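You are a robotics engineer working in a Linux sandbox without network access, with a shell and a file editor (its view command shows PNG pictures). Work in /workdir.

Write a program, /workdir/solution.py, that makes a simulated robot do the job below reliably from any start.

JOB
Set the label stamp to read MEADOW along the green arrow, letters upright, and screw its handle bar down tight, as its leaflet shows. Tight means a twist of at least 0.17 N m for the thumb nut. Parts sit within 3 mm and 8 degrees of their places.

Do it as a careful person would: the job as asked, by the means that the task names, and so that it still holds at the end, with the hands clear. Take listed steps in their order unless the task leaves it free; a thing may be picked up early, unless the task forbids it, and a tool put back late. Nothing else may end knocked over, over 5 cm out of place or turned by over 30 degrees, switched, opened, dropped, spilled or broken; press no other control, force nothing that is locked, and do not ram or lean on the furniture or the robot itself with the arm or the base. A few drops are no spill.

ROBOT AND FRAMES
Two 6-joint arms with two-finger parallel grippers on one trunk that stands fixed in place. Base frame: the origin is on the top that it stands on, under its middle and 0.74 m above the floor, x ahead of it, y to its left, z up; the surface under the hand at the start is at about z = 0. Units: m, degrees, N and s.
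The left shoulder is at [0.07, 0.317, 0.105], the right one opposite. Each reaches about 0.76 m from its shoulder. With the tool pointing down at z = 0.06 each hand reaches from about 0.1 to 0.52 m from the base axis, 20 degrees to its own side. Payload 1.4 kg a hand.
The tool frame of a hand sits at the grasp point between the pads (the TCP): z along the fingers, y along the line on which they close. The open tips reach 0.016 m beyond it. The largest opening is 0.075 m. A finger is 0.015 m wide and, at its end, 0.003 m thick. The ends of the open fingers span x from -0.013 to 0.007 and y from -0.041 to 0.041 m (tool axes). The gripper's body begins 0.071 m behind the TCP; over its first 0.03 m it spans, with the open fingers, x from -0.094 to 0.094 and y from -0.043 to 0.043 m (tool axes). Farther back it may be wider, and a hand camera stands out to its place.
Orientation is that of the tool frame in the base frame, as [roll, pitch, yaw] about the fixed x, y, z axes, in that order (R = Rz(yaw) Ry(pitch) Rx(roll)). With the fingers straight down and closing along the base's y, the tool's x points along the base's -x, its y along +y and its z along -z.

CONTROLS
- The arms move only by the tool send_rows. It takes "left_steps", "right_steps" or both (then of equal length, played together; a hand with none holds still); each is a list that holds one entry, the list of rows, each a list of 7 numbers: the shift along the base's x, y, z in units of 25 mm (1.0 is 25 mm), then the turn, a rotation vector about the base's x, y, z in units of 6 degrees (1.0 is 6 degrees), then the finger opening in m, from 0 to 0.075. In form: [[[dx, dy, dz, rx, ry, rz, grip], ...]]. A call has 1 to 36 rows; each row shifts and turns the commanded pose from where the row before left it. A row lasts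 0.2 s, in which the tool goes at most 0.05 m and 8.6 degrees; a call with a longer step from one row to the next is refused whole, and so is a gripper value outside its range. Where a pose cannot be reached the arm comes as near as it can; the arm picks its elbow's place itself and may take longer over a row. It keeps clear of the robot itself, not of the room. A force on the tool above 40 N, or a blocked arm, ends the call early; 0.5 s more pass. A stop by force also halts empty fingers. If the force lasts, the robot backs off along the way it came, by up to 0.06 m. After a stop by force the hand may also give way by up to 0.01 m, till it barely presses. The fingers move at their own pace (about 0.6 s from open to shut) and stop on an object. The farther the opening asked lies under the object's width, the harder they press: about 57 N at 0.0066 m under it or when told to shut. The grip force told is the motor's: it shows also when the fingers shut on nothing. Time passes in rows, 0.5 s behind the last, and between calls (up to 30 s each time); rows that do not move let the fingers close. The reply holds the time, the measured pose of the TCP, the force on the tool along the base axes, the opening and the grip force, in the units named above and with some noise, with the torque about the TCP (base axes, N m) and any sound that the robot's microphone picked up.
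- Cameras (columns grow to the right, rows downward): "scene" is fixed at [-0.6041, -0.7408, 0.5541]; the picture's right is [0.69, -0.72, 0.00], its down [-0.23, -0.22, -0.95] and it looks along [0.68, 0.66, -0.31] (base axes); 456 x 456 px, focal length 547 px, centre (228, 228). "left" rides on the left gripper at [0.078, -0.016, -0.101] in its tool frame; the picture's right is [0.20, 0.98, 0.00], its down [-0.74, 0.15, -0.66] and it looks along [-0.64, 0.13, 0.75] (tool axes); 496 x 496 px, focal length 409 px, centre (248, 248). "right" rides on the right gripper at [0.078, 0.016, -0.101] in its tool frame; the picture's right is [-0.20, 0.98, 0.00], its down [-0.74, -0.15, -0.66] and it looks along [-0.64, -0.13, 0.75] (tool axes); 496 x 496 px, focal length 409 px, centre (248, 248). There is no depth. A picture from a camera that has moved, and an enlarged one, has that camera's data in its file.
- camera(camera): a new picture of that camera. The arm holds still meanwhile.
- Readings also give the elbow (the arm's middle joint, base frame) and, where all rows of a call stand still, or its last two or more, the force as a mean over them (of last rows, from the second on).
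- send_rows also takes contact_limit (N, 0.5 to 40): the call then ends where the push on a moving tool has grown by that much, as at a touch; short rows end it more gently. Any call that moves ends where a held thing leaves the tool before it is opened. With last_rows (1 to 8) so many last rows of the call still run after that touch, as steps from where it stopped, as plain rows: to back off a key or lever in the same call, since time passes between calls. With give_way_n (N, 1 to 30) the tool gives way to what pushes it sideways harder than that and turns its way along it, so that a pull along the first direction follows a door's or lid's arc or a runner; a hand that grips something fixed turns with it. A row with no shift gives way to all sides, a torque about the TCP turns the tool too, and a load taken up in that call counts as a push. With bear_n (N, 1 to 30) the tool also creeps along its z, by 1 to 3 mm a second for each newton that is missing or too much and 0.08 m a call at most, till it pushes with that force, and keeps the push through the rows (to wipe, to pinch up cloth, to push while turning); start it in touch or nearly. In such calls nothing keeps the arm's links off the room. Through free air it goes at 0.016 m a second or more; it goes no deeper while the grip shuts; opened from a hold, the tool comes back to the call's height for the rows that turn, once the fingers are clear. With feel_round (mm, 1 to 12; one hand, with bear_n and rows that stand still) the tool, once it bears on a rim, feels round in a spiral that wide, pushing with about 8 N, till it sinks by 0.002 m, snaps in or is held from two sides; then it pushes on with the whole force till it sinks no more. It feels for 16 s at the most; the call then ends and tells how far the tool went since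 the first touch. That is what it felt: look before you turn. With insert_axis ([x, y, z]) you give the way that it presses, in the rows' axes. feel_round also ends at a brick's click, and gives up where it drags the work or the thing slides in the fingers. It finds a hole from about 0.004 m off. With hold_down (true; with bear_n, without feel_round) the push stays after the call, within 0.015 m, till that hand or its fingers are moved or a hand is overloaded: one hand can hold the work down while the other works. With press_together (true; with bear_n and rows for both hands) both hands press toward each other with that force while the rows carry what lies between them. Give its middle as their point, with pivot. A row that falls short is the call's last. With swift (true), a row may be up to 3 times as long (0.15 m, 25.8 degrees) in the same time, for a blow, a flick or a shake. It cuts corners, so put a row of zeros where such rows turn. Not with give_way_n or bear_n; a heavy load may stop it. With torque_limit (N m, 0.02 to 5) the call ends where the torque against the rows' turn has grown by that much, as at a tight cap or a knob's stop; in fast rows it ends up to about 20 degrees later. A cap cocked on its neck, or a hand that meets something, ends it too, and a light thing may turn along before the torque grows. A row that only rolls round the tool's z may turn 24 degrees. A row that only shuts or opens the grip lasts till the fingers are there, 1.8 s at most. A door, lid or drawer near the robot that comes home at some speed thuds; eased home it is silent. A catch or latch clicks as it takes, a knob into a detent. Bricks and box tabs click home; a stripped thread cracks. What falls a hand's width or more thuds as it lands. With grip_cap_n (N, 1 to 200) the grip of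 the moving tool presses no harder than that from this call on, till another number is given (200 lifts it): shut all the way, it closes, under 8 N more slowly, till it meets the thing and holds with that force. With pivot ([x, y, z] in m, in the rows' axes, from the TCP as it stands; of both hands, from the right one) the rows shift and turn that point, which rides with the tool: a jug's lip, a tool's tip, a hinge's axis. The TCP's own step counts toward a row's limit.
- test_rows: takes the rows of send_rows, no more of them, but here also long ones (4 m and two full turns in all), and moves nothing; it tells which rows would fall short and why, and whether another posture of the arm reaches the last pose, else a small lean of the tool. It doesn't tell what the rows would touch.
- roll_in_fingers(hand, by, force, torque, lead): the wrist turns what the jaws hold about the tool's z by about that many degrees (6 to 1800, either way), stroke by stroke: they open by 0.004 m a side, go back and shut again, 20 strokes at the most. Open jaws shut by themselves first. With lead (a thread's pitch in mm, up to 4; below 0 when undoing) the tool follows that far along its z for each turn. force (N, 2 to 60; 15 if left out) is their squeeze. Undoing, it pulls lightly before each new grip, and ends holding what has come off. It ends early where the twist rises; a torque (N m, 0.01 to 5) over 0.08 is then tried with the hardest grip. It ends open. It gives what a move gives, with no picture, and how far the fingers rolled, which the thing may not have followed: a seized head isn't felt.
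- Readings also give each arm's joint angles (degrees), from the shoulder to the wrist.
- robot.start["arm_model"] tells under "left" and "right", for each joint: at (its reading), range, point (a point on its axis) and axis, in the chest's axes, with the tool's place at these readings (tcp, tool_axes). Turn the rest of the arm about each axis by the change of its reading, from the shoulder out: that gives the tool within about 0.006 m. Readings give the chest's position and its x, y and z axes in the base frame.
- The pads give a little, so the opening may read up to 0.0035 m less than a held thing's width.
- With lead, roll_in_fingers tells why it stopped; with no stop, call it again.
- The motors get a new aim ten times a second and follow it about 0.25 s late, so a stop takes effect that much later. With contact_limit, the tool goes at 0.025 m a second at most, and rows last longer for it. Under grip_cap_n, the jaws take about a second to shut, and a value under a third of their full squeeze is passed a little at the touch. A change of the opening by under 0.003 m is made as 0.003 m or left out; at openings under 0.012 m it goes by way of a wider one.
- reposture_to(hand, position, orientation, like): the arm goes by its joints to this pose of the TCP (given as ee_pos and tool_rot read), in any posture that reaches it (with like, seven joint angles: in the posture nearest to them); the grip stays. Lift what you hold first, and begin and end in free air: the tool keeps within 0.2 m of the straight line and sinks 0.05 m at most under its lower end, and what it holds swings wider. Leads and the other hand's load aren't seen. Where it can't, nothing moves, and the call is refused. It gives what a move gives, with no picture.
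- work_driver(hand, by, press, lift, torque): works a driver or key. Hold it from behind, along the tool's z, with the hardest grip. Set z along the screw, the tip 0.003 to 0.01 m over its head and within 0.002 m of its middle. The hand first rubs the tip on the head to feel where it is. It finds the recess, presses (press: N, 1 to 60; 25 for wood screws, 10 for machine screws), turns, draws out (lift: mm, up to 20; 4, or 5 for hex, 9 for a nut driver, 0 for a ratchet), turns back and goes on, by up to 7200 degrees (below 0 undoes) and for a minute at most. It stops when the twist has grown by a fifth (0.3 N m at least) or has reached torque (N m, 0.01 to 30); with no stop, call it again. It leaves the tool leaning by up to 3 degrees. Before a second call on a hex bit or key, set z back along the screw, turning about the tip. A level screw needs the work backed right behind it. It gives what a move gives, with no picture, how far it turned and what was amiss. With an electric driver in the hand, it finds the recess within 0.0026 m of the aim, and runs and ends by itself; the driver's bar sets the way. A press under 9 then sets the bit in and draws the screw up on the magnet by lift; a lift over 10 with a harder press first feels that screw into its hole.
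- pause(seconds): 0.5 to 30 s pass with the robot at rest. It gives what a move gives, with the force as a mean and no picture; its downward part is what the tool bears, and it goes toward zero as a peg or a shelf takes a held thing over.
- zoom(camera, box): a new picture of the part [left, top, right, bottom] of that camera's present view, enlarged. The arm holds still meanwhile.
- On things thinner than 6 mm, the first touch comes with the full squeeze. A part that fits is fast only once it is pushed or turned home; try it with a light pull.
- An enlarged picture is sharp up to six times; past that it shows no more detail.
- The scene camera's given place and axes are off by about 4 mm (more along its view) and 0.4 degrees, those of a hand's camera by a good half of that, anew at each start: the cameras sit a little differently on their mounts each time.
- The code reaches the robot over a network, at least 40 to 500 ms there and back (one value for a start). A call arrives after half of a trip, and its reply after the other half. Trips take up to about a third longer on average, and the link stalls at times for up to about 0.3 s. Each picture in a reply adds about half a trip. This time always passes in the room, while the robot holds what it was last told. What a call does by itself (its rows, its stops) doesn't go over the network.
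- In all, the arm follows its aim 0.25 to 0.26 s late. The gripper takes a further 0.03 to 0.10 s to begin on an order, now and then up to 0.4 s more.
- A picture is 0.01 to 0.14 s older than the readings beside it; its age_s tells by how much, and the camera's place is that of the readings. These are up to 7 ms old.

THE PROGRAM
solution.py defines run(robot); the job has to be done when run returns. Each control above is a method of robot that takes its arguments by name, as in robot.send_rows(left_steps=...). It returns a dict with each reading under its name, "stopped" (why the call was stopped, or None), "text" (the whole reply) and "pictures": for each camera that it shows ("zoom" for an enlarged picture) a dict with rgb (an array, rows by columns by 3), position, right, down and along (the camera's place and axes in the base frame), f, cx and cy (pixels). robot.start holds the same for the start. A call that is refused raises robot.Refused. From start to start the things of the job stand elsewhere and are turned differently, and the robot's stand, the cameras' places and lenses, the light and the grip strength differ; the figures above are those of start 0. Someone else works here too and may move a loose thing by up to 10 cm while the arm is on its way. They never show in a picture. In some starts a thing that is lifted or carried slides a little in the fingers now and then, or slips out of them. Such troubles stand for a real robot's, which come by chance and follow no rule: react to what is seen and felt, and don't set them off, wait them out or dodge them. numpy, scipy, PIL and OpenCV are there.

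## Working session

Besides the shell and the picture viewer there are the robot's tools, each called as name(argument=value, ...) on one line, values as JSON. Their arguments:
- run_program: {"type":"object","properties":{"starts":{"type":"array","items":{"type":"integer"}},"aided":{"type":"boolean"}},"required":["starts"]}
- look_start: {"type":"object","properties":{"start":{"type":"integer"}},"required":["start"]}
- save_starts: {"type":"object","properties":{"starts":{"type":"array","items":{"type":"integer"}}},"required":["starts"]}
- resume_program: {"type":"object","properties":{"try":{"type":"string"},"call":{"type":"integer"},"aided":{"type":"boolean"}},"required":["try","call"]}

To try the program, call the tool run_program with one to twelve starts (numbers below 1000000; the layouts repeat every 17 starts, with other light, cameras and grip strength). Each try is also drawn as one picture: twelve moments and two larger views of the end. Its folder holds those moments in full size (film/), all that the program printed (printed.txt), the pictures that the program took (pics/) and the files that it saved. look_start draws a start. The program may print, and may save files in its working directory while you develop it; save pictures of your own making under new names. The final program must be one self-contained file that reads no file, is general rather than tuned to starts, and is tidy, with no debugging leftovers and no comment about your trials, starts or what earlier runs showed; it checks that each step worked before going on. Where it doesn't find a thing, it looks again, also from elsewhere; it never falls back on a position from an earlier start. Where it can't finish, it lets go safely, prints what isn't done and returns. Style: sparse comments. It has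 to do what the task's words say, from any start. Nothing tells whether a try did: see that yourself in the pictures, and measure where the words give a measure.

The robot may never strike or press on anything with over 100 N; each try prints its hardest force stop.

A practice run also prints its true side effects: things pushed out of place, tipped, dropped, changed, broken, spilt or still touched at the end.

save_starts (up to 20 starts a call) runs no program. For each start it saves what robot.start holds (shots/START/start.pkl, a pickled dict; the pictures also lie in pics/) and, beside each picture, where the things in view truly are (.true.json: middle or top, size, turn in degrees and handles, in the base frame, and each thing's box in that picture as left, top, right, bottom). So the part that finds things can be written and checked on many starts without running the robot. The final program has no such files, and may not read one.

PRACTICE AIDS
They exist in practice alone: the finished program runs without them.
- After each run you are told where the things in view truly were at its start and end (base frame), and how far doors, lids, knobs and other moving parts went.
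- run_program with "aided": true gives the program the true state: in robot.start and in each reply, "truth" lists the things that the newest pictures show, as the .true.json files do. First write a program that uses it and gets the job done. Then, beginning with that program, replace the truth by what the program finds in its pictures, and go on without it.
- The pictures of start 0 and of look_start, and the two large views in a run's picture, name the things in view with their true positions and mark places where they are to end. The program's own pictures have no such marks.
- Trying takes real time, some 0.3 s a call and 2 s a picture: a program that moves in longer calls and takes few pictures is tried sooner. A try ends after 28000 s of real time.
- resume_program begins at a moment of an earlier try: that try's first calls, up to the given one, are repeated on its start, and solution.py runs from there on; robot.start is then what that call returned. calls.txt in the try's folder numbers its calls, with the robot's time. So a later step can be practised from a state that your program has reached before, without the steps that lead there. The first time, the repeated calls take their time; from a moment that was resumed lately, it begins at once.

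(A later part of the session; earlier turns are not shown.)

```bash
cd /workdir; cat src/2_models.py src/3_arm.py
```

```text
# ---------------------------------------------------------------- the parts, in mm

WORD = "MEADOW"
PLATE_TOP, POCKET_PITCH, STUD_X, COLLAR_TOP, STUD_TOP = 28.0, 22.0, 85.0, 17.3, 43.25
SHANK, BLOCK_TOP, BAR_THICK, NUT_TOP = 17.05, 34.0, 12.0, 14.0
TIP = 16 * MM * EZ

# A hue is a complex number: red against blue, and green against both; 0 is grey.
HUES = {"M": 0.81 - 0.37j, "E": 0.9 + 0.42j, "A": -0.77 + 0.01j, "D": 0.92 + 0.1j, "O": -0.06 + 0.55j,
        "W": -0.23 - 0.43j, "brass": 1.12 + 0.4j, "wood": 0.3 + 0.045j, "table": 0.165j}

# Moves that leave a thing looking much the same.
TWINS = {"block": [pose(rz(a)) for a in range(0, 360, 90)], "nut": [shift(), about(9 * MM * EZ, rx(180))],
         "frame": [pose(rz(a), k * POCKET_PITCH * MM * EX) for a in (0, 180) for k in (-1, 0, 1)],
         "bar": [shift()], "holder": [shift()]}

# How much smaller a letter is on the front face, and its outlines on the top face with the ink to their left.
GLYPHS = {
    "M": (0.94, [[-6.1, -3.5, -3.75, -3.5, -3.9, 5.85, -1.05, -3.5, 0.9, -3.5, 3.75, 5.8, 3.6, -3.5, 5.95, -3.5,
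                  5.95, 8.35, 2.55, 8.35, -0.05, -0.15, -2.7, 8.35, -6.1, 8.35]]),
    "E": (0.79, [[-5.45, -4.55, 5.95, -4.55, 5.95, -2.45, -2.6, -2.45, -2.6, 1.5, 4.95, 1.5, 4.95, 3.6, -2.6, 3.6,
                  -2.6, 7.35, 5.55, 7.35, 5.55, 9.5, -5.45, 9.5]]),
    "A": (0.85, [[-6.85, -4.4, -3.9, -4.4, -2.65, -0.9, 2.45, -0.9, 3.65, -4.4, 6.6, -4.4, 1.6, 9.3, -1.85, 9.3],
                 [-2.0, 1.3, -0.1, 6.9, 1.75, 1.3]]),
    "D": (0.84, [[-5.95, -4.4, 0.55, -4.4, 3.3, -3.65, 5.6, -1.2, 6.45, 2.55, 5.6, 6.3, 3.2, 8.6, 0.05, 9.35, -5.95, 9.3],
                 [-3.0, -2.1, -3.0, 7.05, 0.25, 7.0, 2.55, 5.8, 3.5, 2.55, 2.5, -0.85, 0.4, -2.1]]),
    "O": (0.87, [[6.45, 2.35, 6.05, 5.05, 4.75, 7.25, 2.6, 8.6, 0, 9.0, -2.7, 8.6, -4.85, 7.3, -6.15, 5.1, -6.5, 2.35,
                  -6.05, -0.35, -4.75, -2.5, -2.6, -3.8, 0, -4.15, 2.55, -3.75, 4.65, -2.45, 6.0, -0.3],
                 [3.65, 2.4, 3.2, 0, 1.95, -1.5, 0, -2.0, -2.0, -1.5, -3.3, 0, -3.75, 2.4, -3.35, 4.8, -2.05, 6.35,
                  0, 6.85, 2.0, 6.35, 3.25, 4.75]]),
    "W": (0.95, [[-4.5, -2.75, -1.85, -2.75, -0.05, 5.2, 1.7, -2.75, 4.4, -2.75, 7.1, 7.65, 4.75, 7.65, 3.05, -0.5,
                  1.3, 7.65, -1.3, 7.65, -3.1, -0.5, -4.85, 7.65, -7.2, 7.65]]),
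}


def block_shape(letter):
    s = Shape(Solid(corners((-8.07, 8.07), (-8.07, 8.07), (3, SHANK)), rect(-6.8, 6.8, -6.8, 6.8, 0)))
    s.box(10, 12, SHANK, BLOCK_TOP, 0.75, 2)
    s.loop(rect(-8.07, 8.07, -8.07, 8.07, 3), 2, weight=0.5)
    for x, y, _ in rect(-8.07, 8.07, -8.07, 8.07, 0):
        s.line((x, y, 3), (x, y, SHANK), 2)
    ink, bold = (-BRIGHT, -0.07) if letter == "E" else (BRIGHT, 0.07)
    smaller, outlines = GLYPHS[letter]
    for outline in outlines:
        u, v = np.reshape(outline, (-1, 2)).T
        s.loop(np.c_[u, v, 0 * u + BLOCK_TOP], 2, colour=ink, facing=EZ)
        s.loop(np.c_[u * smaller - 0.1, 0 * u - 12, 25.2 + (v - 2.35) * smaller], 2, colour=ink, facing=-EY)
    s.loop(rect(-6.88 - bold, 6.88 + bold, -9.22 - bold, -7.22 + bold, BLOCK_TOP), 1.2, colour=ink, facing=EZ)
    return s


def nut_shape():
    s = Shape(Solid(ring(12.1, 4.1, n=32), ring(12.1, NUT_TOP, n=32)), Solid(ring(7.5, 0, n=32), ring(7.5, 4.1, n=32)))
    s.circle(12, NUT_TOP, n=48)
    s.circle(3.3, NUT_TOP, n=24, facing=EZ)
    s.circle(12.1, 4.1, n=48, weight=0.6)
    s.circle(7.5, 4.0, n=24, facing=-EZ)
    s.circle(7.5, 0, n=24, facing=ring(1, 0, n=24))
    s.circle(4.35, 0, n=24, facing=-EZ)
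    s.line((0, 0, 4.3), (0, 0, NUT_TOP), 1.5, radius=12.3, weight=0.6)
    s.line((0, 0, 0), (0, 0, 4.0), 1.5, radius=7.5)
    return s


def bar_shape():
    s = Shape(Solid(corners((-100, 100), (-14, 14), (0, BAR_THICK))), Solid(ring(10.8, BAR_THICK), ring(8, 34)),
              Solid(ring(9, 34, n=24), ring(14.8, 42, n=24), ring(14.8, 56, n=24), ring(8, 63.8, n=24)))
    s.loop(rect(-100, 100, -13.97, 13.97, BAR_THICK - 0.15), 4, facing=EZ)
    s.loop(rect(-100, 100, -13.97, 13.97, 0.2), 4)
    for x, y, _ in rect(-100, 100, -13.97, 13.97, 0):
        s.line((x, y, 0), (x, y, BAR_THICK), 3)
    for x in (-STUD_X, STUD_X):
        s.circle(4.75, BAR_THICK - 0.1, x, 16, weight=0.5, facing=EZ)
        s.circle(3.5, BAR_THICK - 1.2, x, 16, colour=-BRIGHT, facing=EZ)
    s.circle(10.85, BAR_THICK, n=24)
    s.line((0, 0, 43), (0, 0, 55), 2, radius=14.8)
    s.line((0, 0, 23), (0, 0, 29), 2, radius=8.3)
    return s


def frame_shape():
    studs = [Solid(ring(r, 0, x), ring(r, z, x)) for x in (-STUD_X, STUD_X) for r, z in ((7, COLLAR_TOP), (3, STUD_TOP))]
    s = Shape(Solid(corners((-112, 112), (-34, 34), (-PLATE_TOP, -2))),
              Solid(corners((-132, 132), (-12, 12), (-PLATE_TOP, -20))), *studs)
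    s.loop(rect(-100, 100, -22.1, 22.1, 0), 4, colour=BRIGHT, facing=EZ)
    for i in range(len(WORD)):
        x = (i - 2.5) * POCKET_PITCH
        inner, outer = rect(x - 8.27, x + 8.27, -8.27, 8.27, -1.33), rect(x - 9.5, x + 9.5, -9.5, 9.5, 0)
        for k in range(4):
            a, b = inner[k - 1], inner[k]
            chamfer = (np.cross(EZ, b - a) / norm(b - a) + 0.6 * EZ) / 1.17
            s.line(a, b, 3, trim=2, colour=-BRIGHT, weight=0.4 if k % 2 else 1.0, facing=chamfer)
            s.line(outer[k - 1], outer[k], 4, trim=2, weight=0.3 if k % 2 else 0.6, facing=EZ)
    s.loop([(56.05, -21.15, 0), (65.1, -16.75, 0), (56.05, -12.35, 0)], 1.5, colour=GREEN, facing=EZ)
    s.line((-64, -17.73, 0), (54, -17.73, 0), 5, colour=GREEN, facing=EZ)
    s.line((54, -15.71, 0), (-64, -15.71, 0), 5, colour=GREEN, facing=EZ)
    for x in (-STUD_X, STUD_X):
        s.line((x, 0, 0), (x, 0, COLLAR_TOP), 3, radius=7)
        s.line((x, 0, COLLAR_TOP), (x, 0, STUD_TOP - 1), 3, radius=3)
        s.circle(7, COLLAR_TOP, x, 20, weight=0.5)
        s.circle(7, 0, x, 20, weight=0.5)
        s.circle(2, STUD_TOP, x, 8, weight=0.5)
    return s


def holder_shape():
    s = Shape(Solid(corners((-78, 78), (-58, 58), (0, 18))))
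    s.loop(rect(-78, 78, -58, 58, 18), 5, facing=EZ)
    s.loop(rect(-78, 78, -58, 58, 0), 5)
    return s


def leaflet_shape():
    """The origin lies in the middle of the sheet's foot; it leans back along y."""
    return Shape(*[Solid(corners((-212, 212), (y, 193), (0, 2 * y + 15))) for y in range(0, 132, 8)])


def fingers_shape(opening):
    s = Shape()
    profile = ((2.15, 15), (4.94, 0), (6.51, -10), (10.32, -20), (18.81, -40))
    for side in (-1, 1):
        y = opening / MM / 2
        for (y0, z0), (y1, z1) in zip(profile, profile[1:]):
            s.line((7.29, side * (y + y0), z0), (7.29, side * (y + y1), z1), 1.5, trim=0.3)
        s.line((-5.7, side * (y - 0.58), 13), (-35.45, side * (y + 0.91), -20), 1.5)
        s.line((5, side * y, 16), (-3, side * y, 16), 1.5)
        s.line((6.29, side * (y + 0.6), 16), (6.29, side * (y + 2), 16), 0.3, trim=0, weight=2)
    return s


def gripper_solids(opening):
    y = opening / MM / 2
    finger = np.r_[corners((-5, 7.3), (y, y + 2), (16,)), corners((-94, 7.3), (y, y + 25), (-62,))]
    return [Solid(finger), Solid(finger * [1, -1, 1]), Solid(corners((-94, 12), (-60, 60), (-95, -62)))]


def gripper_points(opening, camera):
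    """Points on the fingers and points on the rest of the hand, in the tool's frame."""
    y, fingers = opening / MM / 2, []
    for z in (16, 10, 4, -4, -14, -26, -40, -55):
        thick = np.interp(-z, (-16, 10, 55), (2, 6.5, 23))
        back = np.interp(-z, (-16, 0, 62), (-6, -20, -90))
        for x in np.linspace(back, 7.3, int((7.3 - back) / 10) + 2):
            fingers += [(x, side * (y + t), z) for side in (-1, 1) for t in (0, thick)]
    half = max(43, y + 23)
    body = np.r_[corners(np.linspace(-94, 10, 6), np.linspace(-half, half, 6), (-62,)),
                 corners((-94, -42, 10), (-half, 0, half), (-95,)), ring(35, -140, -44, 8), ring(60, -200, -44, 12),
                 corners((-14, 14), (-14, 14), (-18, 8)) + camera / MM, np.linspace((10, 0, -105), camera / MM, 4)]
    return np.array(fingers) * MM, body * MM


# ---------------------------------------------------------------- what is known about arms and things

class Belief:
    """A Kalman filter over the errors of both arms and the poses of the things."""

    def __init__(self):
        self.x, self.P = np.zeros(0), np.zeros((0, 0))

    def add(self, sigma):
        part = slice(len(self.x), len(self.x) + len(sigma))
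        self.x, self.P = np.pad(self.x, (0, len(sigma))), np.pad(self.P, (0, len(sigma)))
        self.fade(part, 0, sigma)
        return part

    def fade(self, part, keep, sigma):
        self.x[part] *= keep
        self.P[part] *= keep
        self.P[:, part] *= keep
        self.P[part, part] += np.diag(np.square(sigma))

    def expect(self, arm, thing):
        """The thing's pose in the arm's camera, and how that depends on the state."""
        X = inv(arm.camera()) @ thing.pose
        H = np.zeros((6, len(self.x)))
        for i in np.r_[arm.part, thing.part, thing.carrier.part if thing.carrier else slice(0)]:
            self.x[i] += 1e-5
            H[:, i] = gap(X, inv(arm.camera()) @ thing.pose) / 1e-5
            self.x[i] -= 1e-5
        return X, H

    def surprise(self, arm, thing, seen, noise):
        X, H = self.expect(arm, thing)
        e = gap(X, seen)
        return e @ np.linalg.solve(H @ self.P @ H.T + noise, e)

    def update(self, arm, thing, seen, noise):
        before = self.x.copy()
        for _ in range(2):
            X, H = self.expect(arm, thing)
            K = np.linalg.solve(H @ self.P @ H.T + noise, H @ self.P).T
            self.x = before + K @ (gap(X, seen) + H @ (self.x - before))
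        A = np.eye(len(self.x)) - K @ H
        self.P = A @ self.P @ A.T + K @ noise @ K.T


class Thing:
    def __init__(self, belief, name, kind, shape, hue=0j):
        self.belief, self.name, self.kind, self.shape, self.hue = belief, name, kind, shape, hue
        self.part, self.home, self.last = belief.add(np.ones(6)), None, None
        self.carrier, self.shunned, self.stuck = None, 0, False
        self.points = np.vstack([solid.points for solid in shape.solids])
        self.middle = (self.points.min(0) + self.points.max(0)) / 2
        self.radius = norm(self.points - self.middle).max()
        self.bulk = np.vstack([self.points * [u, 1, 1] for u in np.linspace(1, 0, int(self.radius / 0.012) + 1)])

    @property
    def known(self):
        return self.carrier.known if self.carrier else self.home is not None

    @property
    def pose(self):
        d, X = self.belief.x[self.part], self.carrier.pose @ self.home if self.carrier else self.home
        return pose(rot(d[3:]) @ X[:3, :3], X[:3, 3] + d[:3])

    @property
    def seat(self):
        return inv(self.carrier.pose) @ self.pose

    @property
    def centre(self):
        return carry(self.pose, self.middle)

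    def put(self, X, across, turn, height=0.2 * MM, tilt=0.1, carrier=None):
        """Gives the thing a pose and its doubts; with a carrier, in the carrier's frame."""
        self.lose(self.last)
        self.home, self.carrier = X, carrier
        self.belief.fade(self.part, 0, [across, across, height, tilt * DEG, tilt * DEG, turn * DEG])
        if carrier:
            carrier.shape.riders[self.shape] = X

    def loosen(self, across, turn, height=0.0, tilt=0.0):
        self.belief.fade(self.part, 1, [across, across, height, tilt * DEG, tilt * DEG, turn * DEG])

    def lose(self, last):
        if self.carrier:
            del self.carrier.shape.riders[self.shape]
        self.last, self.home, self.carrier = last, None, None

    def rests(self):
        """The ways in which the thing can rest on the table, its middle over the origin; upright first."""
        turns = [rx(0), rx(90), rx(-90), ry(90), ry(-90), rx(180)][:{"block": 6, "nut": 6, "bar": 3}.get(self.kind, 1)]
        return [self.flat(pose(R, -R @ self.middle)) for R in turns]

    def flat(self, X):
        """The nearest pose in which the thing rests on the table."""
        k = np.abs(X[2, :3]).argmax()
        up = X[:3, k] * np.sign(X[2, k])
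        lean = np.cross(up, EZ)
        X = about(carry(X, self.middle), rot(lean * np.arccos(min(up[2], 1)) / (norm(lean) + 1e-12))) @ X
        return shift(z=-carry(X, self.points)[:, 2].min()) @ X


# ---------------------------------------------------------------- one arm with its hand and camera

class Arm:
    # Joint offsets, sag, play and passing errors in degrees; then the base's pose and the hand's turn.
    DOUBT = np.r_[1.0, 1.5, 1.5, 2.0, 2.0, 2.0, 0, 0.7, 0.7, 0.5, 0.5, 0, 0.15, 0.05, 0.05, 0.1, 0.1, 0.1,
                  [2 * MM] * 3, [0.2 * DEG] * 3, [0.25 * DEG] * 3, [0.15] * 6]
    WIDE = 0.075
    TUCKED = np.array([0, -25, 25, -5, 0, 0.0])

    def __init__(self, robot, hand, belief):
        self.robot, self.hand, self.belief = robot, hand, belief
        self.chain, self.part = Chain(robot.start, hand), belief.add(self.DOUBT)
        self.side = np.sign(self.chain.base[1])
        # How far each joint trails its aim when it moves up and when it moves down.
        self.lag = np.array([[0.42, 1.2, 0.85, 0.65, 0.85, 0.8], [-0.42, -1.45, -1.1, -0.65, -0.85, -0.8]])
        self.q, self.aim, self.slack, self.trim = None, None, np.zeros(6), np.zeros((2, 6))
        self.opening, self.load, self.grasp, self.hold, self.tuned = self.WIDE, None, None, None, False
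        self.note(robot.start)
        self.view = View(robot.start["pictures"][hand])
        self.mount = inv(self.chain.fk(self.q)) @ self.view.told

    def note(self, reply):
        R = Rotation.from_euler("xyz", reply[self.hand + "_tool_rot"], degrees=True).as_matrix()
        self.width, self.twist = reply[self.hand + "_grip_width"], reply[self.hand + "_wrist_torque"][2]
        self.posture = reply[self.hand + "_joint angles"]
        self.moved_to(self.chain.ik(pose(R, reply[self.hand + "_ee_pos"])))
        return reply

    def moved_to(self, q):
        if self.q is not None:
            self.slack = np.clip(self.slack + (q - self.q) / 0.3, -1, 1)
            keep = np.exp(-norm(q - self.q) / 30)
            passing = slice(self.part.stop - 6, self.part.stop)
            self.belief.fade(passing, keep, self.DOUBT[-6:] * np.sqrt(1 - keep ** 2))
        self.q = q

    def bend(self, q):
        x = self.belief.x[self.part]
        upper, fore, tool = np.moveaxis(np.cumsum(q[..., 1:4], -1), -1, 0) * DEG
        weight = np.stack([0 * tool, np.sin(upper) + 0.6 * np.cos(fore), np.cos(fore), np.sin(tool),
                           np.sin(q[..., 4] * DEG), 0 * tool], -1)
        return x[:6] + x[6:12] * weight + x[12:18] * self.slack + x[27:]

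    def ends(self):
        x = self.belief.x[self.part]
        return shift(*x[18:21]) @ about(self.chain.base, rot(x[21:24])), pose(rot(x[24:27]))

    def tool(self, q=None):
        """Where the tool truly is at these readings."""
        q = self.q if q is None else q
        base, hand = self.ends()
        return base @ self.chain.fk(q + self.bend(q)) @ hand

    def joints(self, T):
        base, hand = self.ends()
        q = self.chain.ik(inv(base) @ T @ inv(hand))
        return q - self.bend(q - self.bend(q))

    def camera(self):
        return self.tool() @ self.mount

    def see(self, box=None):
        if box is None:
            return View(self.robot.camera(camera=self.hand)["pictures"][self.hand])
        return View(self.robot.zoom(camera=self.hand, box=box)["pictures"]["zoom"])

    def find_mount(self):
        """Places the camera on the hand by the outline of the open fingers."""
        view, shape, told = self.see(), fingers_shape(self.width), inv(self.mount)
        X = pose(told[:3, :3], slide(view, shape, [told], 22)[0][1][:3, 3])
        fit = Fit([view], shape, X, told, np.diag([3 * MM] * 3 + [0.1 * DEG] * 3) ** 2, (10, 6, 4, 3, 2))
        if fit.share > 0.75:
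            self.mount = inv(fit.X)
        return fit.share > 0.75

    def take_aim(self):
        """Makes the commanded pose known again: a stop resets it, and it creeps over many rows."""
        aim = np.clip(self.q, self.chain.low + 1, self.chain.high - 1)
        T = self.chain.fk(aim)
        angles = Rotation.from_matrix(T[:3, :3]).as_euler("xyz", degrees=True).tolist()
        try:
            self.note(self.robot.reposture_to(hand=self.hand, position=T[:3, 3].tolist(), orientation=angles,
                                              like=self.posture))
            self.aim = aim
        except self.robot.Refused:
            self.aim = self.q if self.aim is None else self.aim

    def steps(self, aims):
        """The shift and turn from each aim to the next, in the units of a row."""
        if self.aim is None:
            self.take_aim()
        poses = [self.chain.fk(q) for q in (self.aim, *aims)]
        return [np.r_[(B - A)[:3, 3] / 0.025, unrot(B[:3, :3] @ A[:3, :3].T) / DEG / 6] for A, B in zip(poses, poses[1:])]

    def barred(self, path):
        """Which postures of this path the robot would stop short of, to keep clear of itself."""
        rows = [step.tolist() + [self.opening] for step in self.steps(path)]
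        short = re.search(r"fall short: row ([\d, ]+)", self.robot.test_rows(**{self.hand + "_steps": [rows]})["text"])
        return [int(n) - 1 for n in re.findall(r"\d+", short[1])] if short else []

    def cramped(self, T):
        """A cost for working at T: the more, the nearer the robot's body or other arm is; inf if it is in the way."""
        ways = [-EZ / 2, *(d / norm(d) for d in np.array([self.chain.base - T[:3, 3], -T[:3, 3]]) * [1, 1, 0])]
        down = [*self.rise(T, 0.05)[::-2], self.joints(T)]
        tucked = np.r_[down[0][0], self.TUCKED[1:5], down[0][5]]
        probes = [(0.0, q) for q in (*np.linspace(self.q, tucked, 5)[1:], *np.linspace(tucked, down[0], 4)[1:-1])]
        probes += [(np.inf, q) for q in down]
        for cost, distance in ((np.inf, 0.005), (12.0, 0.010), (4.0, 0.016)):
            near = self.joints(np.array([shift(*distance * way) @ T for way in ways]))
            probes += [(cost, q) for q in near[self.chain.margin(near) > 0]]
        return max((probes[i][0] for i in self.barred([q for _, q in probes])), default=0.0)

    def send(self, aims, **options):
        aims, rows = np.clip(aims, self.chain.low + 0.3, self.chain.high - 0.3), []
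        for step in self.steps(aims):
            n = int(max(norm(step[:3]) / 1.9, norm(step[3:]) / 1.4)) + 1
            rows += [(step / n).tolist() + [self.opening]] * n
        self.aim = aims[-1]
        return all(self.play(rows[i:i + 36], **options) for i in range(0, len(rows), 36))

    def play(self, rows, **options):
        """False if the rows ended at the torque limit that was asked for."""
        reply = self.note(self.robot.send_rows(**{self.hand + "_steps": [rows]}, **options))
        short = "out of reach" in reply["text"] and np.array(rows)[:, :6].any()
        stopped = reply["stopped"] or ("fell short" if short else "")
        if stopped:
            self.aim = None
            if "torque_limit" not in options or "torque" not in stopped:
                raise Setback(f"the {self.hand} arm {stopped}")
        return not stopped

    def ahead(self, path):
        """Aims that lead each joint along the path by its friction, and the way in which each last moves."""
        aims, at, way = [], self.q, np.zeros(6)
        for q in path:
            moves = np.abs(q - at) > 0.04
            way, at = np.where(moves, np.sign(q - at), way), np.where(moves, q, at)
            aims.append(at + (way > 0) * self.lag[0] + (way < 0) * self.lag[1])
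        return aims, way

    def follow(self, path, pace=0.04, press=False, **options):
        path = np.vstack([self.q, path])
        steps = [apart(self.chain.fk(a), self.chain.fk(b)) for a, b in zip(path, path[1:])]
        cost = np.c_[np.array(steps) / [pace, 200 * pace], np.abs(np.diff(path, axis=0)) / (200 * pace)].max(1)
        cost = np.r_[0, np.cumsum(cost + 1e-6)]
        t = np.linspace(0, 1, int(1.4 * cost[-1]) + 2)[1:]
        t = cost[-1] * (t - 0.4 * np.sin(2 * np.pi * t) / (2 * np.pi))
        aims, way = self.ahead(np.array([np.interp(t, cost, column) for column in path.T]).T)
        far = np.abs(path[-1] - self.q) > 1.0
        arrived = self.send(aims + [aims[-1]] * 2 + ([] if press else [path[-1]]), **options)
        if not press:
            short = np.clip(path[-1] - self.q, -0.5, 0.5)
            self.lag += 0.15 * short * far * np.array([way > 0, way < 0])
        return arrived

    def line(self, T, start=None):
        A = self.tool() if start is None else start
        turn, (length, angle) = unrot(T[:3, :3] @ A[:3, :3].T), apart(A, T)
        t = np.linspace(0, 1, int(max(length / 0.005, angle / 3)) + 2)[1:]
        path = self.joints(np.array([pose(rot(turn * u) @ A[:3, :3], A[:3, 3] + u * (T - A)[:3, 3]) for u in t]))
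        if self.chain.margin(path).min() < -1:
            raise Setback(f"the {self.hand} arm cannot reach")
        return path

    def rise(self, T, height):
        """A path up from T. It draws away from the arm's base if that is near, and leans out as far as the wrist needs."""
        out = (T[:3, 3] - self.chain.base) * [1, 1, 0]
        near, out = max(0.15 - norm(out), 0), out / norm(out)
        leans = np.array([about(T[:3, 3], rot(np.cross(out, EZ) * a * DEG)) @ T for a in np.arange(0, 50, 0.5)])
        path, ease = [], min(self.chain.ease(self.joints(T)), 2.5)
        for z in np.linspace(0, height, int(height / 0.008) + 2)[1:]:
            q = self.joints(shift(*z * EZ + out * np.clip(0.6 * z - 0.004, 0, near)) @ leans)
            margin = np.minimum(self.chain.margin(q), 2.5)
            if margin.max() < 0:
                break
            path.append(q[np.argmax(10 * margin + np.minimum(self.chain.ease(q), ease))])
        return path or [self.joints(T)]

    def miss(self, T, point, q):
        now = self.tool(q)
        return np.r_[carry(T, point) - carry(now, point), unrot(T[:3, :3] @ now[:3, :3].T)]

    def settle(self, T, point, within, above=0.0, tries=7):
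        """Fine moves till the point of the tool is on its place in T, or will be once the shoulder sinks by `above`.

        The shoulder and the elbow stick and jump, so they are only used for larger errors. True if nothing had to move.
        """
        for attempt in range(tries):
            e = self.miss(T, point, self.q)
            J = np.array([e - self.miss(T, point, self.q + d) for d in np.eye(6) * 0.1]).T / 0.1
            sink = e[2] / J[2, 1]
            coarse = abs(e[2] + above) > 2.5 * MM
            if above:
                e = self.miss(T, point, self.q + np.eye(6)[1] * sink)
            coarse |= norm(e[3:5]) > 2.2 * DEG
            if not coarse and norm(e[:2]) < within and abs(e[5]) < 0.5 * DEG + within / 0.1:
                return attempt == 0
            if coarse:
                dq = self.joints(T) - self.q + np.eye(6)[1] * above / J[2, 1]
            else:
                weight = np.array([1 / MM, 1 / MM, 0.2 / MM, 0.15 / DEG, 0.15 / DEG, 1 / DEG])
                A = np.vstack([J * weight[:, None], np.diag([0.1, 0.01 if above else 99, 99, 0.1, 0.1, 0.1])])
                dq = np.linalg.lstsq(A, np.r_[e * weight, np.zeros(6)], rcond=None)[0] * [1, 0, 0, 1, 1, 1]
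            if self.chain.margin(self.q + dq) < -1:
                raise Setback(f"the {self.hand} arm cannot reach")
            self.inch(dq)
        return False

    def inch(self, dq):
        """A short move. What a joint fell short by, or went too far, is added to its next one."""
        goal, way = self.q + dq, np.array([dq > 0.03, dq < -0.03])
        aim = goal + ((self.lag + self.trim) * way).sum(0)
        self.send([aim] * 3 + [goal + (self.lag + self.trim).mean(0)])
        short = goal - self.q
        stuck = np.abs(short) > 0.7 * np.abs(dq)
        self.trim = np.clip(self.trim + way * (0.6 * np.clip(short, -0.4, 0.4) + 0.04 * stuck * np.sign(dq)), -0.6, 0.6)

    def grip(self, opening, **options):
        self.opening = min(float(opening), self.WIDE)
        self.play([[0] * 6 + [self.opening]] * 2, **options)
```

```bash
cd /workdir; cat src/4_plan.py src/5_world.py
```

```text
# ---------------------------------------------------------------- grasps and room

class Grasps:
    """Tool poses in a part's frame, each with the part's width there and whether it can be set in place so."""

    def __init__(self, poses, width, final=True, cost=0.0, force=30):
        self.poses, self.force = np.zeros((0, 4, 4)), force
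        self.width, self.final, self.cost = [], np.zeros(0, bool), []
        self.add(poses, width, final, cost)

    def add(self, poses, width, final, cost):
        self.poses = np.vstack([self.poses, poses])
        self.width, self.final, self.cost = (np.r_[old, np.broadcast_to(new, len(poses))] for old, new in
                                             ((self.width, width), (self.final, final), (self.cost, cost)))
        return self


def tool_pose(heading, lean, point, depth=0.0, aside=0.0):
    """The jaws close along a level axis, about which the tool leans; the fingertips reach `depth` past the point."""
    R = rz(heading) @ ry(-lean) @ DOWN
    return pose(R, point + R @ (np.array([aside, 0, depth]) - TIP))


def options(*ranges):
    return np.array(np.meshgrid(*ranges)).reshape(len(ranges), -1)


def block_grasps():
    heading, lean, aside = choices = options(range(0, 360, 90), range(-180, 180, 10), (-5, 0, 3))
    across = heading % 180 == 0
    final = across & (abs(lean - 10) <= 20) & (aside == 3 * ((heading == 180) & (lean < 20)))
    poses = [tool_pose(h, a, 25.5 * MM * EZ, 2 * MM * (s >= 0), s * MM) for h, a, s in choices.T]
    ends = [pose(rx(90)) @ tool_pose(h, a, 17 * MM * EY, 3 * MM) for h, a in options((0, 180), range(-180, 180, 10)).T]
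    return Grasps(poses, np.where(across, 24 * MM, 20 * MM), final, aside ** 2 / 12).add(ends, BLOCK_TOP * MM, False, 1.5)


def bar_grasps():
    heading, lean = choices = options(range(0, 360, 15), range(-130, 131, 10))
    askew = abs(heading % 180 - 90)
    poses = [tool_pose(h, a, 48 * MM * EZ, 9 * MM) for h, a in choices.T]
    return Grasps(poses, 29.6 * MM, (askew <= 30) & (abs(lean - 15) <= 15), askew / 12, 45)


def nut_grasps():
    heading, lean = options(range(0, 360, 15), range(-180, 180, 10))
    slope, below = np.sin(lean * DEG), abs(lean) > 90
    depth, aside = np.where(below, 3 - 1.7 * abs(slope), 5 - 2.5 * abs(slope)), below * 5.5 * slope
    poses = [tool_pose(h, a, 9 * MM * EZ, d * MM, s * MM) for h, a, d, s in zip(heading, lean, depth, aside)]
    return Grasps(poses, 24.6 * MM, abs(lean - 5) <= 5)


GRASPS = {"block": block_grasps(), "bar": bar_grasps(), "nut": nut_grasps()}
PLAY = 0.018


class Ground:
    """Heights of all that stands on the table, grown sideways by a few margins, and the way past the table's rim."""
    CELL, CORNER, SIZE = 0.002, np.array([-0.3, -0.9]), np.array([650, 900])

    def __init__(self, bodies, rim):
        height, outside = np.zeros(self.SIZE, np.float32), np.ones(self.SIZE, np.uint8)
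        for P in sorted(bodies, key=lambda P: P[:, 2].max()):
            self.paint(height, P, float(P[:, 2].max()))
        self.grown = {m: cv2.dilate(height, cv2.getStructuringElement(cv2.MORPH_ELLIPSE, (m + 1, m + 1)))
                      for m in (2, 6, 10, 20)}
        self.paint(outside, rim, 0)
        self.outside = cv2.distanceTransform(outside, cv2.DIST_L2, 3) * self.CELL

    def paint(self, grid, P, value):
        outline = cv2.convexHull(np.int32((P[:, 1::-1] - self.CORNER[::-1]) / self.CELL * 16))
        cv2.fillConvexPoly(grid, outline, value, shift=4)

    def under(self, T, points, grid):
        P = np.float32(points) @ np.float32(T[..., :3, :3]).swapaxes(-1, -2) + np.float32(T[..., None, :3, 3])
        cell = np.clip(np.int32((P[..., :2] - np.float32(self.CORNER)) / self.CELL + 0.5), 0, self.SIZE - 1)
        return P[..., 2], grid[cell[..., 0], cell[..., 1]]

    def room(self, T, points, margin):
        """For each pose in T, the least height of the points over the grown ground."""
        return np.subtract(*self.under(T, points, self.grown[margin])).min(-1)

    def overhang(self, T, points):
        """How far the points reach past the table as far as it was seen; a wall may stand there."""
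        return self.under(T, points, self.outside)[1].max(-1)

    def hand_cost(self, T, opening, camera):
        fingers, body = gripper_points(opening, camera)
        overhang = self.overhang(T, body)
        fits = (self.room(T, fingers, 2) > 1 * MM) & (self.room(T, body, 6) > 4 * MM) & (overhang < 0.07)
        cost = 3.0 * (self.room(T, fingers, 6) < 1 * MM) + 4.0 * (self.room(T, body, 10) < 8 * MM)
        return np.where(fits, cost + 1.5 * (self.room(T, body, 20) < 15 * MM) + 1000 * overhang, np.inf)


def grasp_costs(arms, grasps, poses, ground, lift, slant=0.2):
    """What each grasp costs with the part at each pose: an array by pose, arm and grasp; inf where it is impossible."""
    up = poses[:, 2, :3] @ grasps.poses[:, :3, 1:3].transpose(2, 1, 0)
    pairs = np.argwhere((np.abs(up[0]) < slant) & (up[1] < -0.5))
    costs = np.full((len(poses), len(arms), len(grasps.poses)), np.inf)
    for part in np.array_split(pairs, len(pairs) // 3000 + 1):
        i, k = part.T
        T = poses[i] @ grasps.poses[k]
        awkward = (np.arccos(np.clip(-T[:, 2, 2], -1, 1)) / DEG / 18) ** 2 + (T[:, 2, 1] / 0.15) ** 2 + grasps.cost[k]
        for a, arm in enumerate(arms):
            q, lifted = arm.joints(T), arm.joints(shift(z=lift) @ T)
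            margin = np.minimum(arm.chain.margin(q), arm.chain.margin(lifted))
            stretch = np.maximum(q[:, 1] - 55, 0) / 15 + np.maximum(-arm.side * q[:, 0] - 62, 0) / 4
            stretch += 0.6 * np.maximum(2.5 - arm.chain.ease(lifted), 0)
            for width in np.unique(grasps.width):
                ok = (margin > 2.5) & (grasps.width[k] == width)
                room = ground.hand_cost(T[ok], width + PLAY, arm.mount[:3, 3])
                costs[i[ok], a, k[ok]] = room + awkward[ok] + 4 / margin[ok] + stretch[ok]
    return costs


# ---------------------------------------------------------------- looking and moving among the things

class Bench:
    def __init__(self, robot):
        self.robot, self.belief = robot, Belief()
        self.arms = [Arm(robot, hand, self.belief) for hand in ("left", "right")]
        self.active = self.arms[1]
        self.frame = Thing(self.belief, "stamp frame", "frame", frame_shape())
        self.holder = Thing(self.belief, "letter holder", "holder", holder_shape())
        self.leaflet = Thing(self.belief, "leaflet", "leaflet", leaflet_shape())
        self.blocks = [Thing(self.belief, "letter " + c, "block", block_shape(c), HUES[c]) for c in WORD]
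        self.bar = Thing(self.belief, "handle bar", "bar", bar_shape())
        self.nuts = [Thing(self.belief, f"thumb nut {i}", "nut", nut_shape(), HUES["brass"]) for i in (1, 2)]
        self.parts = [*self.blocks, self.bar, *self.nuts]
        self.things = [self.frame, self.holder, self.leaflet, *self.parts]
        self.rim = np.vstack([ring(0.27, 0) + arm.chain.base for arm in self.arms])

    def standing(self, *but):
        return [t for t in self.things if t.known and t not in but and all(t is not arm.load for arm in self.arms)]

    def ground(self, *but):
        bodies = [carry(t.pose, solid.points) for t in self.standing(*but) for solid in t.shape.solids]
        rim = np.vstack([self.rim, *bodies])
        bodies += [ring(r, z) * MM for r, z in ((47, 45), (36, 85), (20, 600))]
        bodies += [ring(38, 400) * MM + arm.chain.base for arm in self.arms]
        if self.bar.carrier and not self.frame.known:
            bodies.append(ring(0.12, 0.1) + self.frame.last)
        return Ground(bodies, rim)

    def screen(self, arm, views, thing, centre):
        """Tells the views what may hide the thing."""
        camera, tool = inv(arm.camera()), inv(arm.mount)
        blockers = [(solid, tool, 1.5 * MM) for solid in gripper_solids(arm.width)]
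        if arm.load and arm.load is not thing:
            blockers += [(solid, tool @ arm.hold, 1.5 * MM) for solid in arm.load.shape.solids]
        for other in self.standing(thing, self.leaflet):
            if norm(other.centre - centre) < other.radius + thing.radius + 0.06 and other.carrier is not thing:
                blockers += [(solid, camera @ other.pose, 0.7 * MM) for solid in other.shape.solids
                             if solid.outside(carry(inv(other.pose), centre)) or thing.radius > 0.05]
        for view in views:
            view.blockers = blockers

    def close_up(self, arm, view, P, radius):
        """An enlarged picture of a ball round the point P in the camera."""
        half = np.clip(view.f * radius / P[2], 42, view.size.min() / 2)
        u, v = np.clip(view.project(P), half, view.size - half)
        return arm.see([int(u - half), int(v - half), int(u + half), int(v + half)])

    def sight(self, arm, thing, views, drift=0.0):
        """Finds the thing near where it is thought to be, and learns from it. It may have shifted by `drift`."""
        self.screen(arm, views, thing, thing.centre)
        X, H = self.belief.expect(arm, thing)
        loose = H[:, thing.part] * drift * np.array([1, 1, 0, 0, 0, 0.5 / thing.radius])
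        spread = H @ self.belief.P @ H.T * 4 + loose @ loose.T + np.diag([0.5 * MM] * 3 + [0.3 * DEG] * 3) ** 2
        upright, middle = X[:3, :3] @ thing.pose[2, :3], carry(X, thing.middle)
        reach = 3 + 1.5 * np.sqrt(np.linalg.eigvalsh(spread[:3, :3])[-1]) * views[0].f / max(middle[2], 0.05)
        doubt, step = min(np.sqrt(spread[3:, 3:].trace()) / DEG, 30), 0.1 / thing.radius
        turns = np.arange(-(doubt // step), doubt // step + 1) * step * DEG
        starts = slide(views[0], thing.shape, [about(middle, rot(upright * a)) @ X for a in turns], reach)
        fits = [Fit(views, thing.shape, Y, X, spread) for Y in [X] + [Y for _, Y in starts[:2]]]
        fit = max(fits, key=lambda fit: fit.share)
        if fit.share < 0.68 or fit.count < (30 if drift else 20):
            return False
        return self.learn(arm, thing, fit, 25 if drift else 60) or (drift > 0 and self.adopt(arm, thing, fit))

    def learn(self, arm, thing, fit, limit):
        """Takes the fit into the belief unless it is too far from what was expected."""
        if thing.kind == "nut":  # its spin cannot be seen
            fit.spin(bearing((inv(fit.X) @ inv(arm.camera()) @ thing.pose)[:3, 0]))
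        noise = np.linalg.inv(fit.info + np.diag([1 / 0.05] * 3 + [1.0] * 3) ** 2)
        seen = nudge(fit.X, noise @ fit.pull)
        if self.belief.surprise(arm, thing, seen, noise) > limit:
            return False
        self.belief.update(arm, thing, seen, noise)
        arm.tuned = True
        return True

    def adopt(self, arm, thing, fit):
        """Gives the thing a new place: flat on the table if the fit allows, else on or against something."""
        X, last = arm.camera() @ fit.X, thing.centre if thing.known else thing.last
        thing.put(thing.flat(X), 0.03, 20)
        if self.learn(arm, thing, fit, 25) or (thing.kind == "nut" and self.sight(arm, thing, fit.views)):
            return True
        thing.put(X, 0.02, 10, 0.02, 10)
        propped = self.ground(thing, self.leaflet).room(X, thing.points, 20)
        if thing in self.parts and last is not None and carry(X, thing.points)[:, 2].min() > -6 * MM and propped < 6 * MM:
            return self.learn(arm, thing, fit, 25)
        thing.lose(last)
        return False

    def check_hold(self, arm, sure=True):
        """Measures how the load sits in the fingers, and gives the pictures."""
        thing, views = arm.load, [arm.see()]
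        self.check_grip(arm)
        X = inv(arm.mount) @ arm.hold
        if thing.kind != "bar":
            views.append(self.close_up(arm, views[0], carry(X, thing.middle), thing.radius + 0.016))
        self.screen(arm, views, thing, carry(arm.tool() @ arm.hold, thing.middle))
        across, spread = arm.hold[1, :3], np.zeros((6, 6))
        spread[:3, :3] = (5 * MM) ** 2 * (np.eye(3) - 0.97 * np.outer(across, across))
        spread[3:, 3:] = (3 * DEG) ** 2 * (np.eye(3) + 8 * np.outer(across, across))

        def worth(fit):
            distance, angle = apart(X, fit.X)
            return fit.share - 0.18 * (distance > 3 * MM or angle > 5) - 0.2 * (fit.count < 30)

        fits = [Fit(views[-1:], thing.shape, X, X, spread, reaches) for reaches in ((3, 2, 2), (9, 6, 4, 3, 2, 2))]
        if max(fit.share for fit in fits) < 0.88:
            swings = [inv(arm.mount) @ about(TIP / 2, ry(a) @ rz(b)) @ arm.hold
                      for a in range(-40, 41, 5) for b in ((0, -4, 4, -8, 8) if thing.kind == "bar" else (0,))]
            starts = slide(views[-1], thing.shape, swings, 0.1 * views[-1].f)
            fits += [Fit(views[-1:], thing.shape, Y, Y, spread, (14, 9, 6, 4, 3, 2, 2)) for _, Y in starts[:5]]
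        fit = max(fits, key=worth)
        if worth(fit) > 0.62:
            arm.hold = arm.mount @ fit.X
        elif sure:
            raise Setback(f"cannot see how the {thing.name} is held")
        return views

    def check_grip(self, arm):
        if arm.load and arm.width < 0.008:
            thing, arm.load = arm.load, None
            thing.lose(carry(arm.tool() @ arm.hold, thing.middle))
            raise Setback(f"the {thing.name} slipped out")

    def swept(self, arm):
        points = list(gripper_points(arm.width if arm.load else max(arm.width, arm.opening), arm.mount[:3, 3]))
        if arm.load:
            points.append(carry(arm.hold, arm.load.bulk))
        return np.vstack(points)

    def travel(self, arm, T, pace=0.04):
        """Goes up, across and down to the tool pose T; with the arm drawn in on the way if need be."""
        arm.take_aim()
        ground, points, here = self.ground(), self.swept(arm), arm.tool()
        if arm.chain.margin(arm.joints(T)) < -1:
            raise Setback(f"the {arm.hand} arm cannot reach")
        doubtful = []
        for level in (0.11, 0.14, 0.17, 0.08, 0.05):
            up, down = (arm.rise(A, max(level - carry(A, points)[:, 2].min(), 0.001)) for A in (here, T))
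            for tuck in (None, (0, -2, -5, 0), arm.TUCKED[1:5], (-15, -5, -5, 0)):
                stops = [up[-1], *([np.r_[q[0], tuck, q[5]] for q in (up[-1], down[-1])] if tuck is not None else ()), down[-1]]
                across = np.vstack([np.linspace(a, b, int(np.abs(b - a).max() / 2) + 2) for a, b in zip(stops, stops[1:])])
                poses = np.array([arm.tool(q) for q in across])
                room = np.minimum(ground.room(poses, points, 20), ground.room(poses, points, 2) - 0.01)
                overhang = ground.overhang(poses, points)
                fault = (max(min(0.008, room[0] - 0.002, room[-1] - 0.002) - room.min(), 0)
                         + max(overhang.max() - overhang[[0, -1]].max() - 0.003, 0)
                         + max(min(level - 0.01, 0.1) - min(carry(A, points)[:, 2].min() for A in poses), 0))
                way = np.array([*up, *across, *down[::-1], arm.joints(T)])
                if fault or level < 0.1:
                    doubtful.append((fault + 0.004 * (level < 0.1), way))
                elif self.open_way(arm, way):
                    return arm.follow(way, pace)
        for fault, way in sorted(doubtful, key=lambda way: way[0]):
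            if fault < 0.012 and self.open_way(arm, way):
                return arm.follow(way, pace / 2)
        raise Setback(f"no free way for the {arm.hand} arm")

    def open_way(self, arm, way):
        length = np.cumsum(np.r_[0, norm(np.diff(way, axis=0))])
        checks = way[np.searchsorted(length, np.linspace(0.03, 0.999, 30) * length[-1])]
        return not arm.barred(np.clip(arm.ahead(checks)[0], arm.chain.low + 0.3, arm.chain.high - 0.3))

    def park(self, arm):
        q = arm.TUCKED + [50 * arm.side, 0, 0, 0, 0, 0]
        if np.abs(arm.q - q).max() > 5:
            self.travel(arm, arm.tool(q))

    def use(self, arm):
        self.active = arm
        for other in self.arms:
            if other is not arm:
                self.park(other)
```

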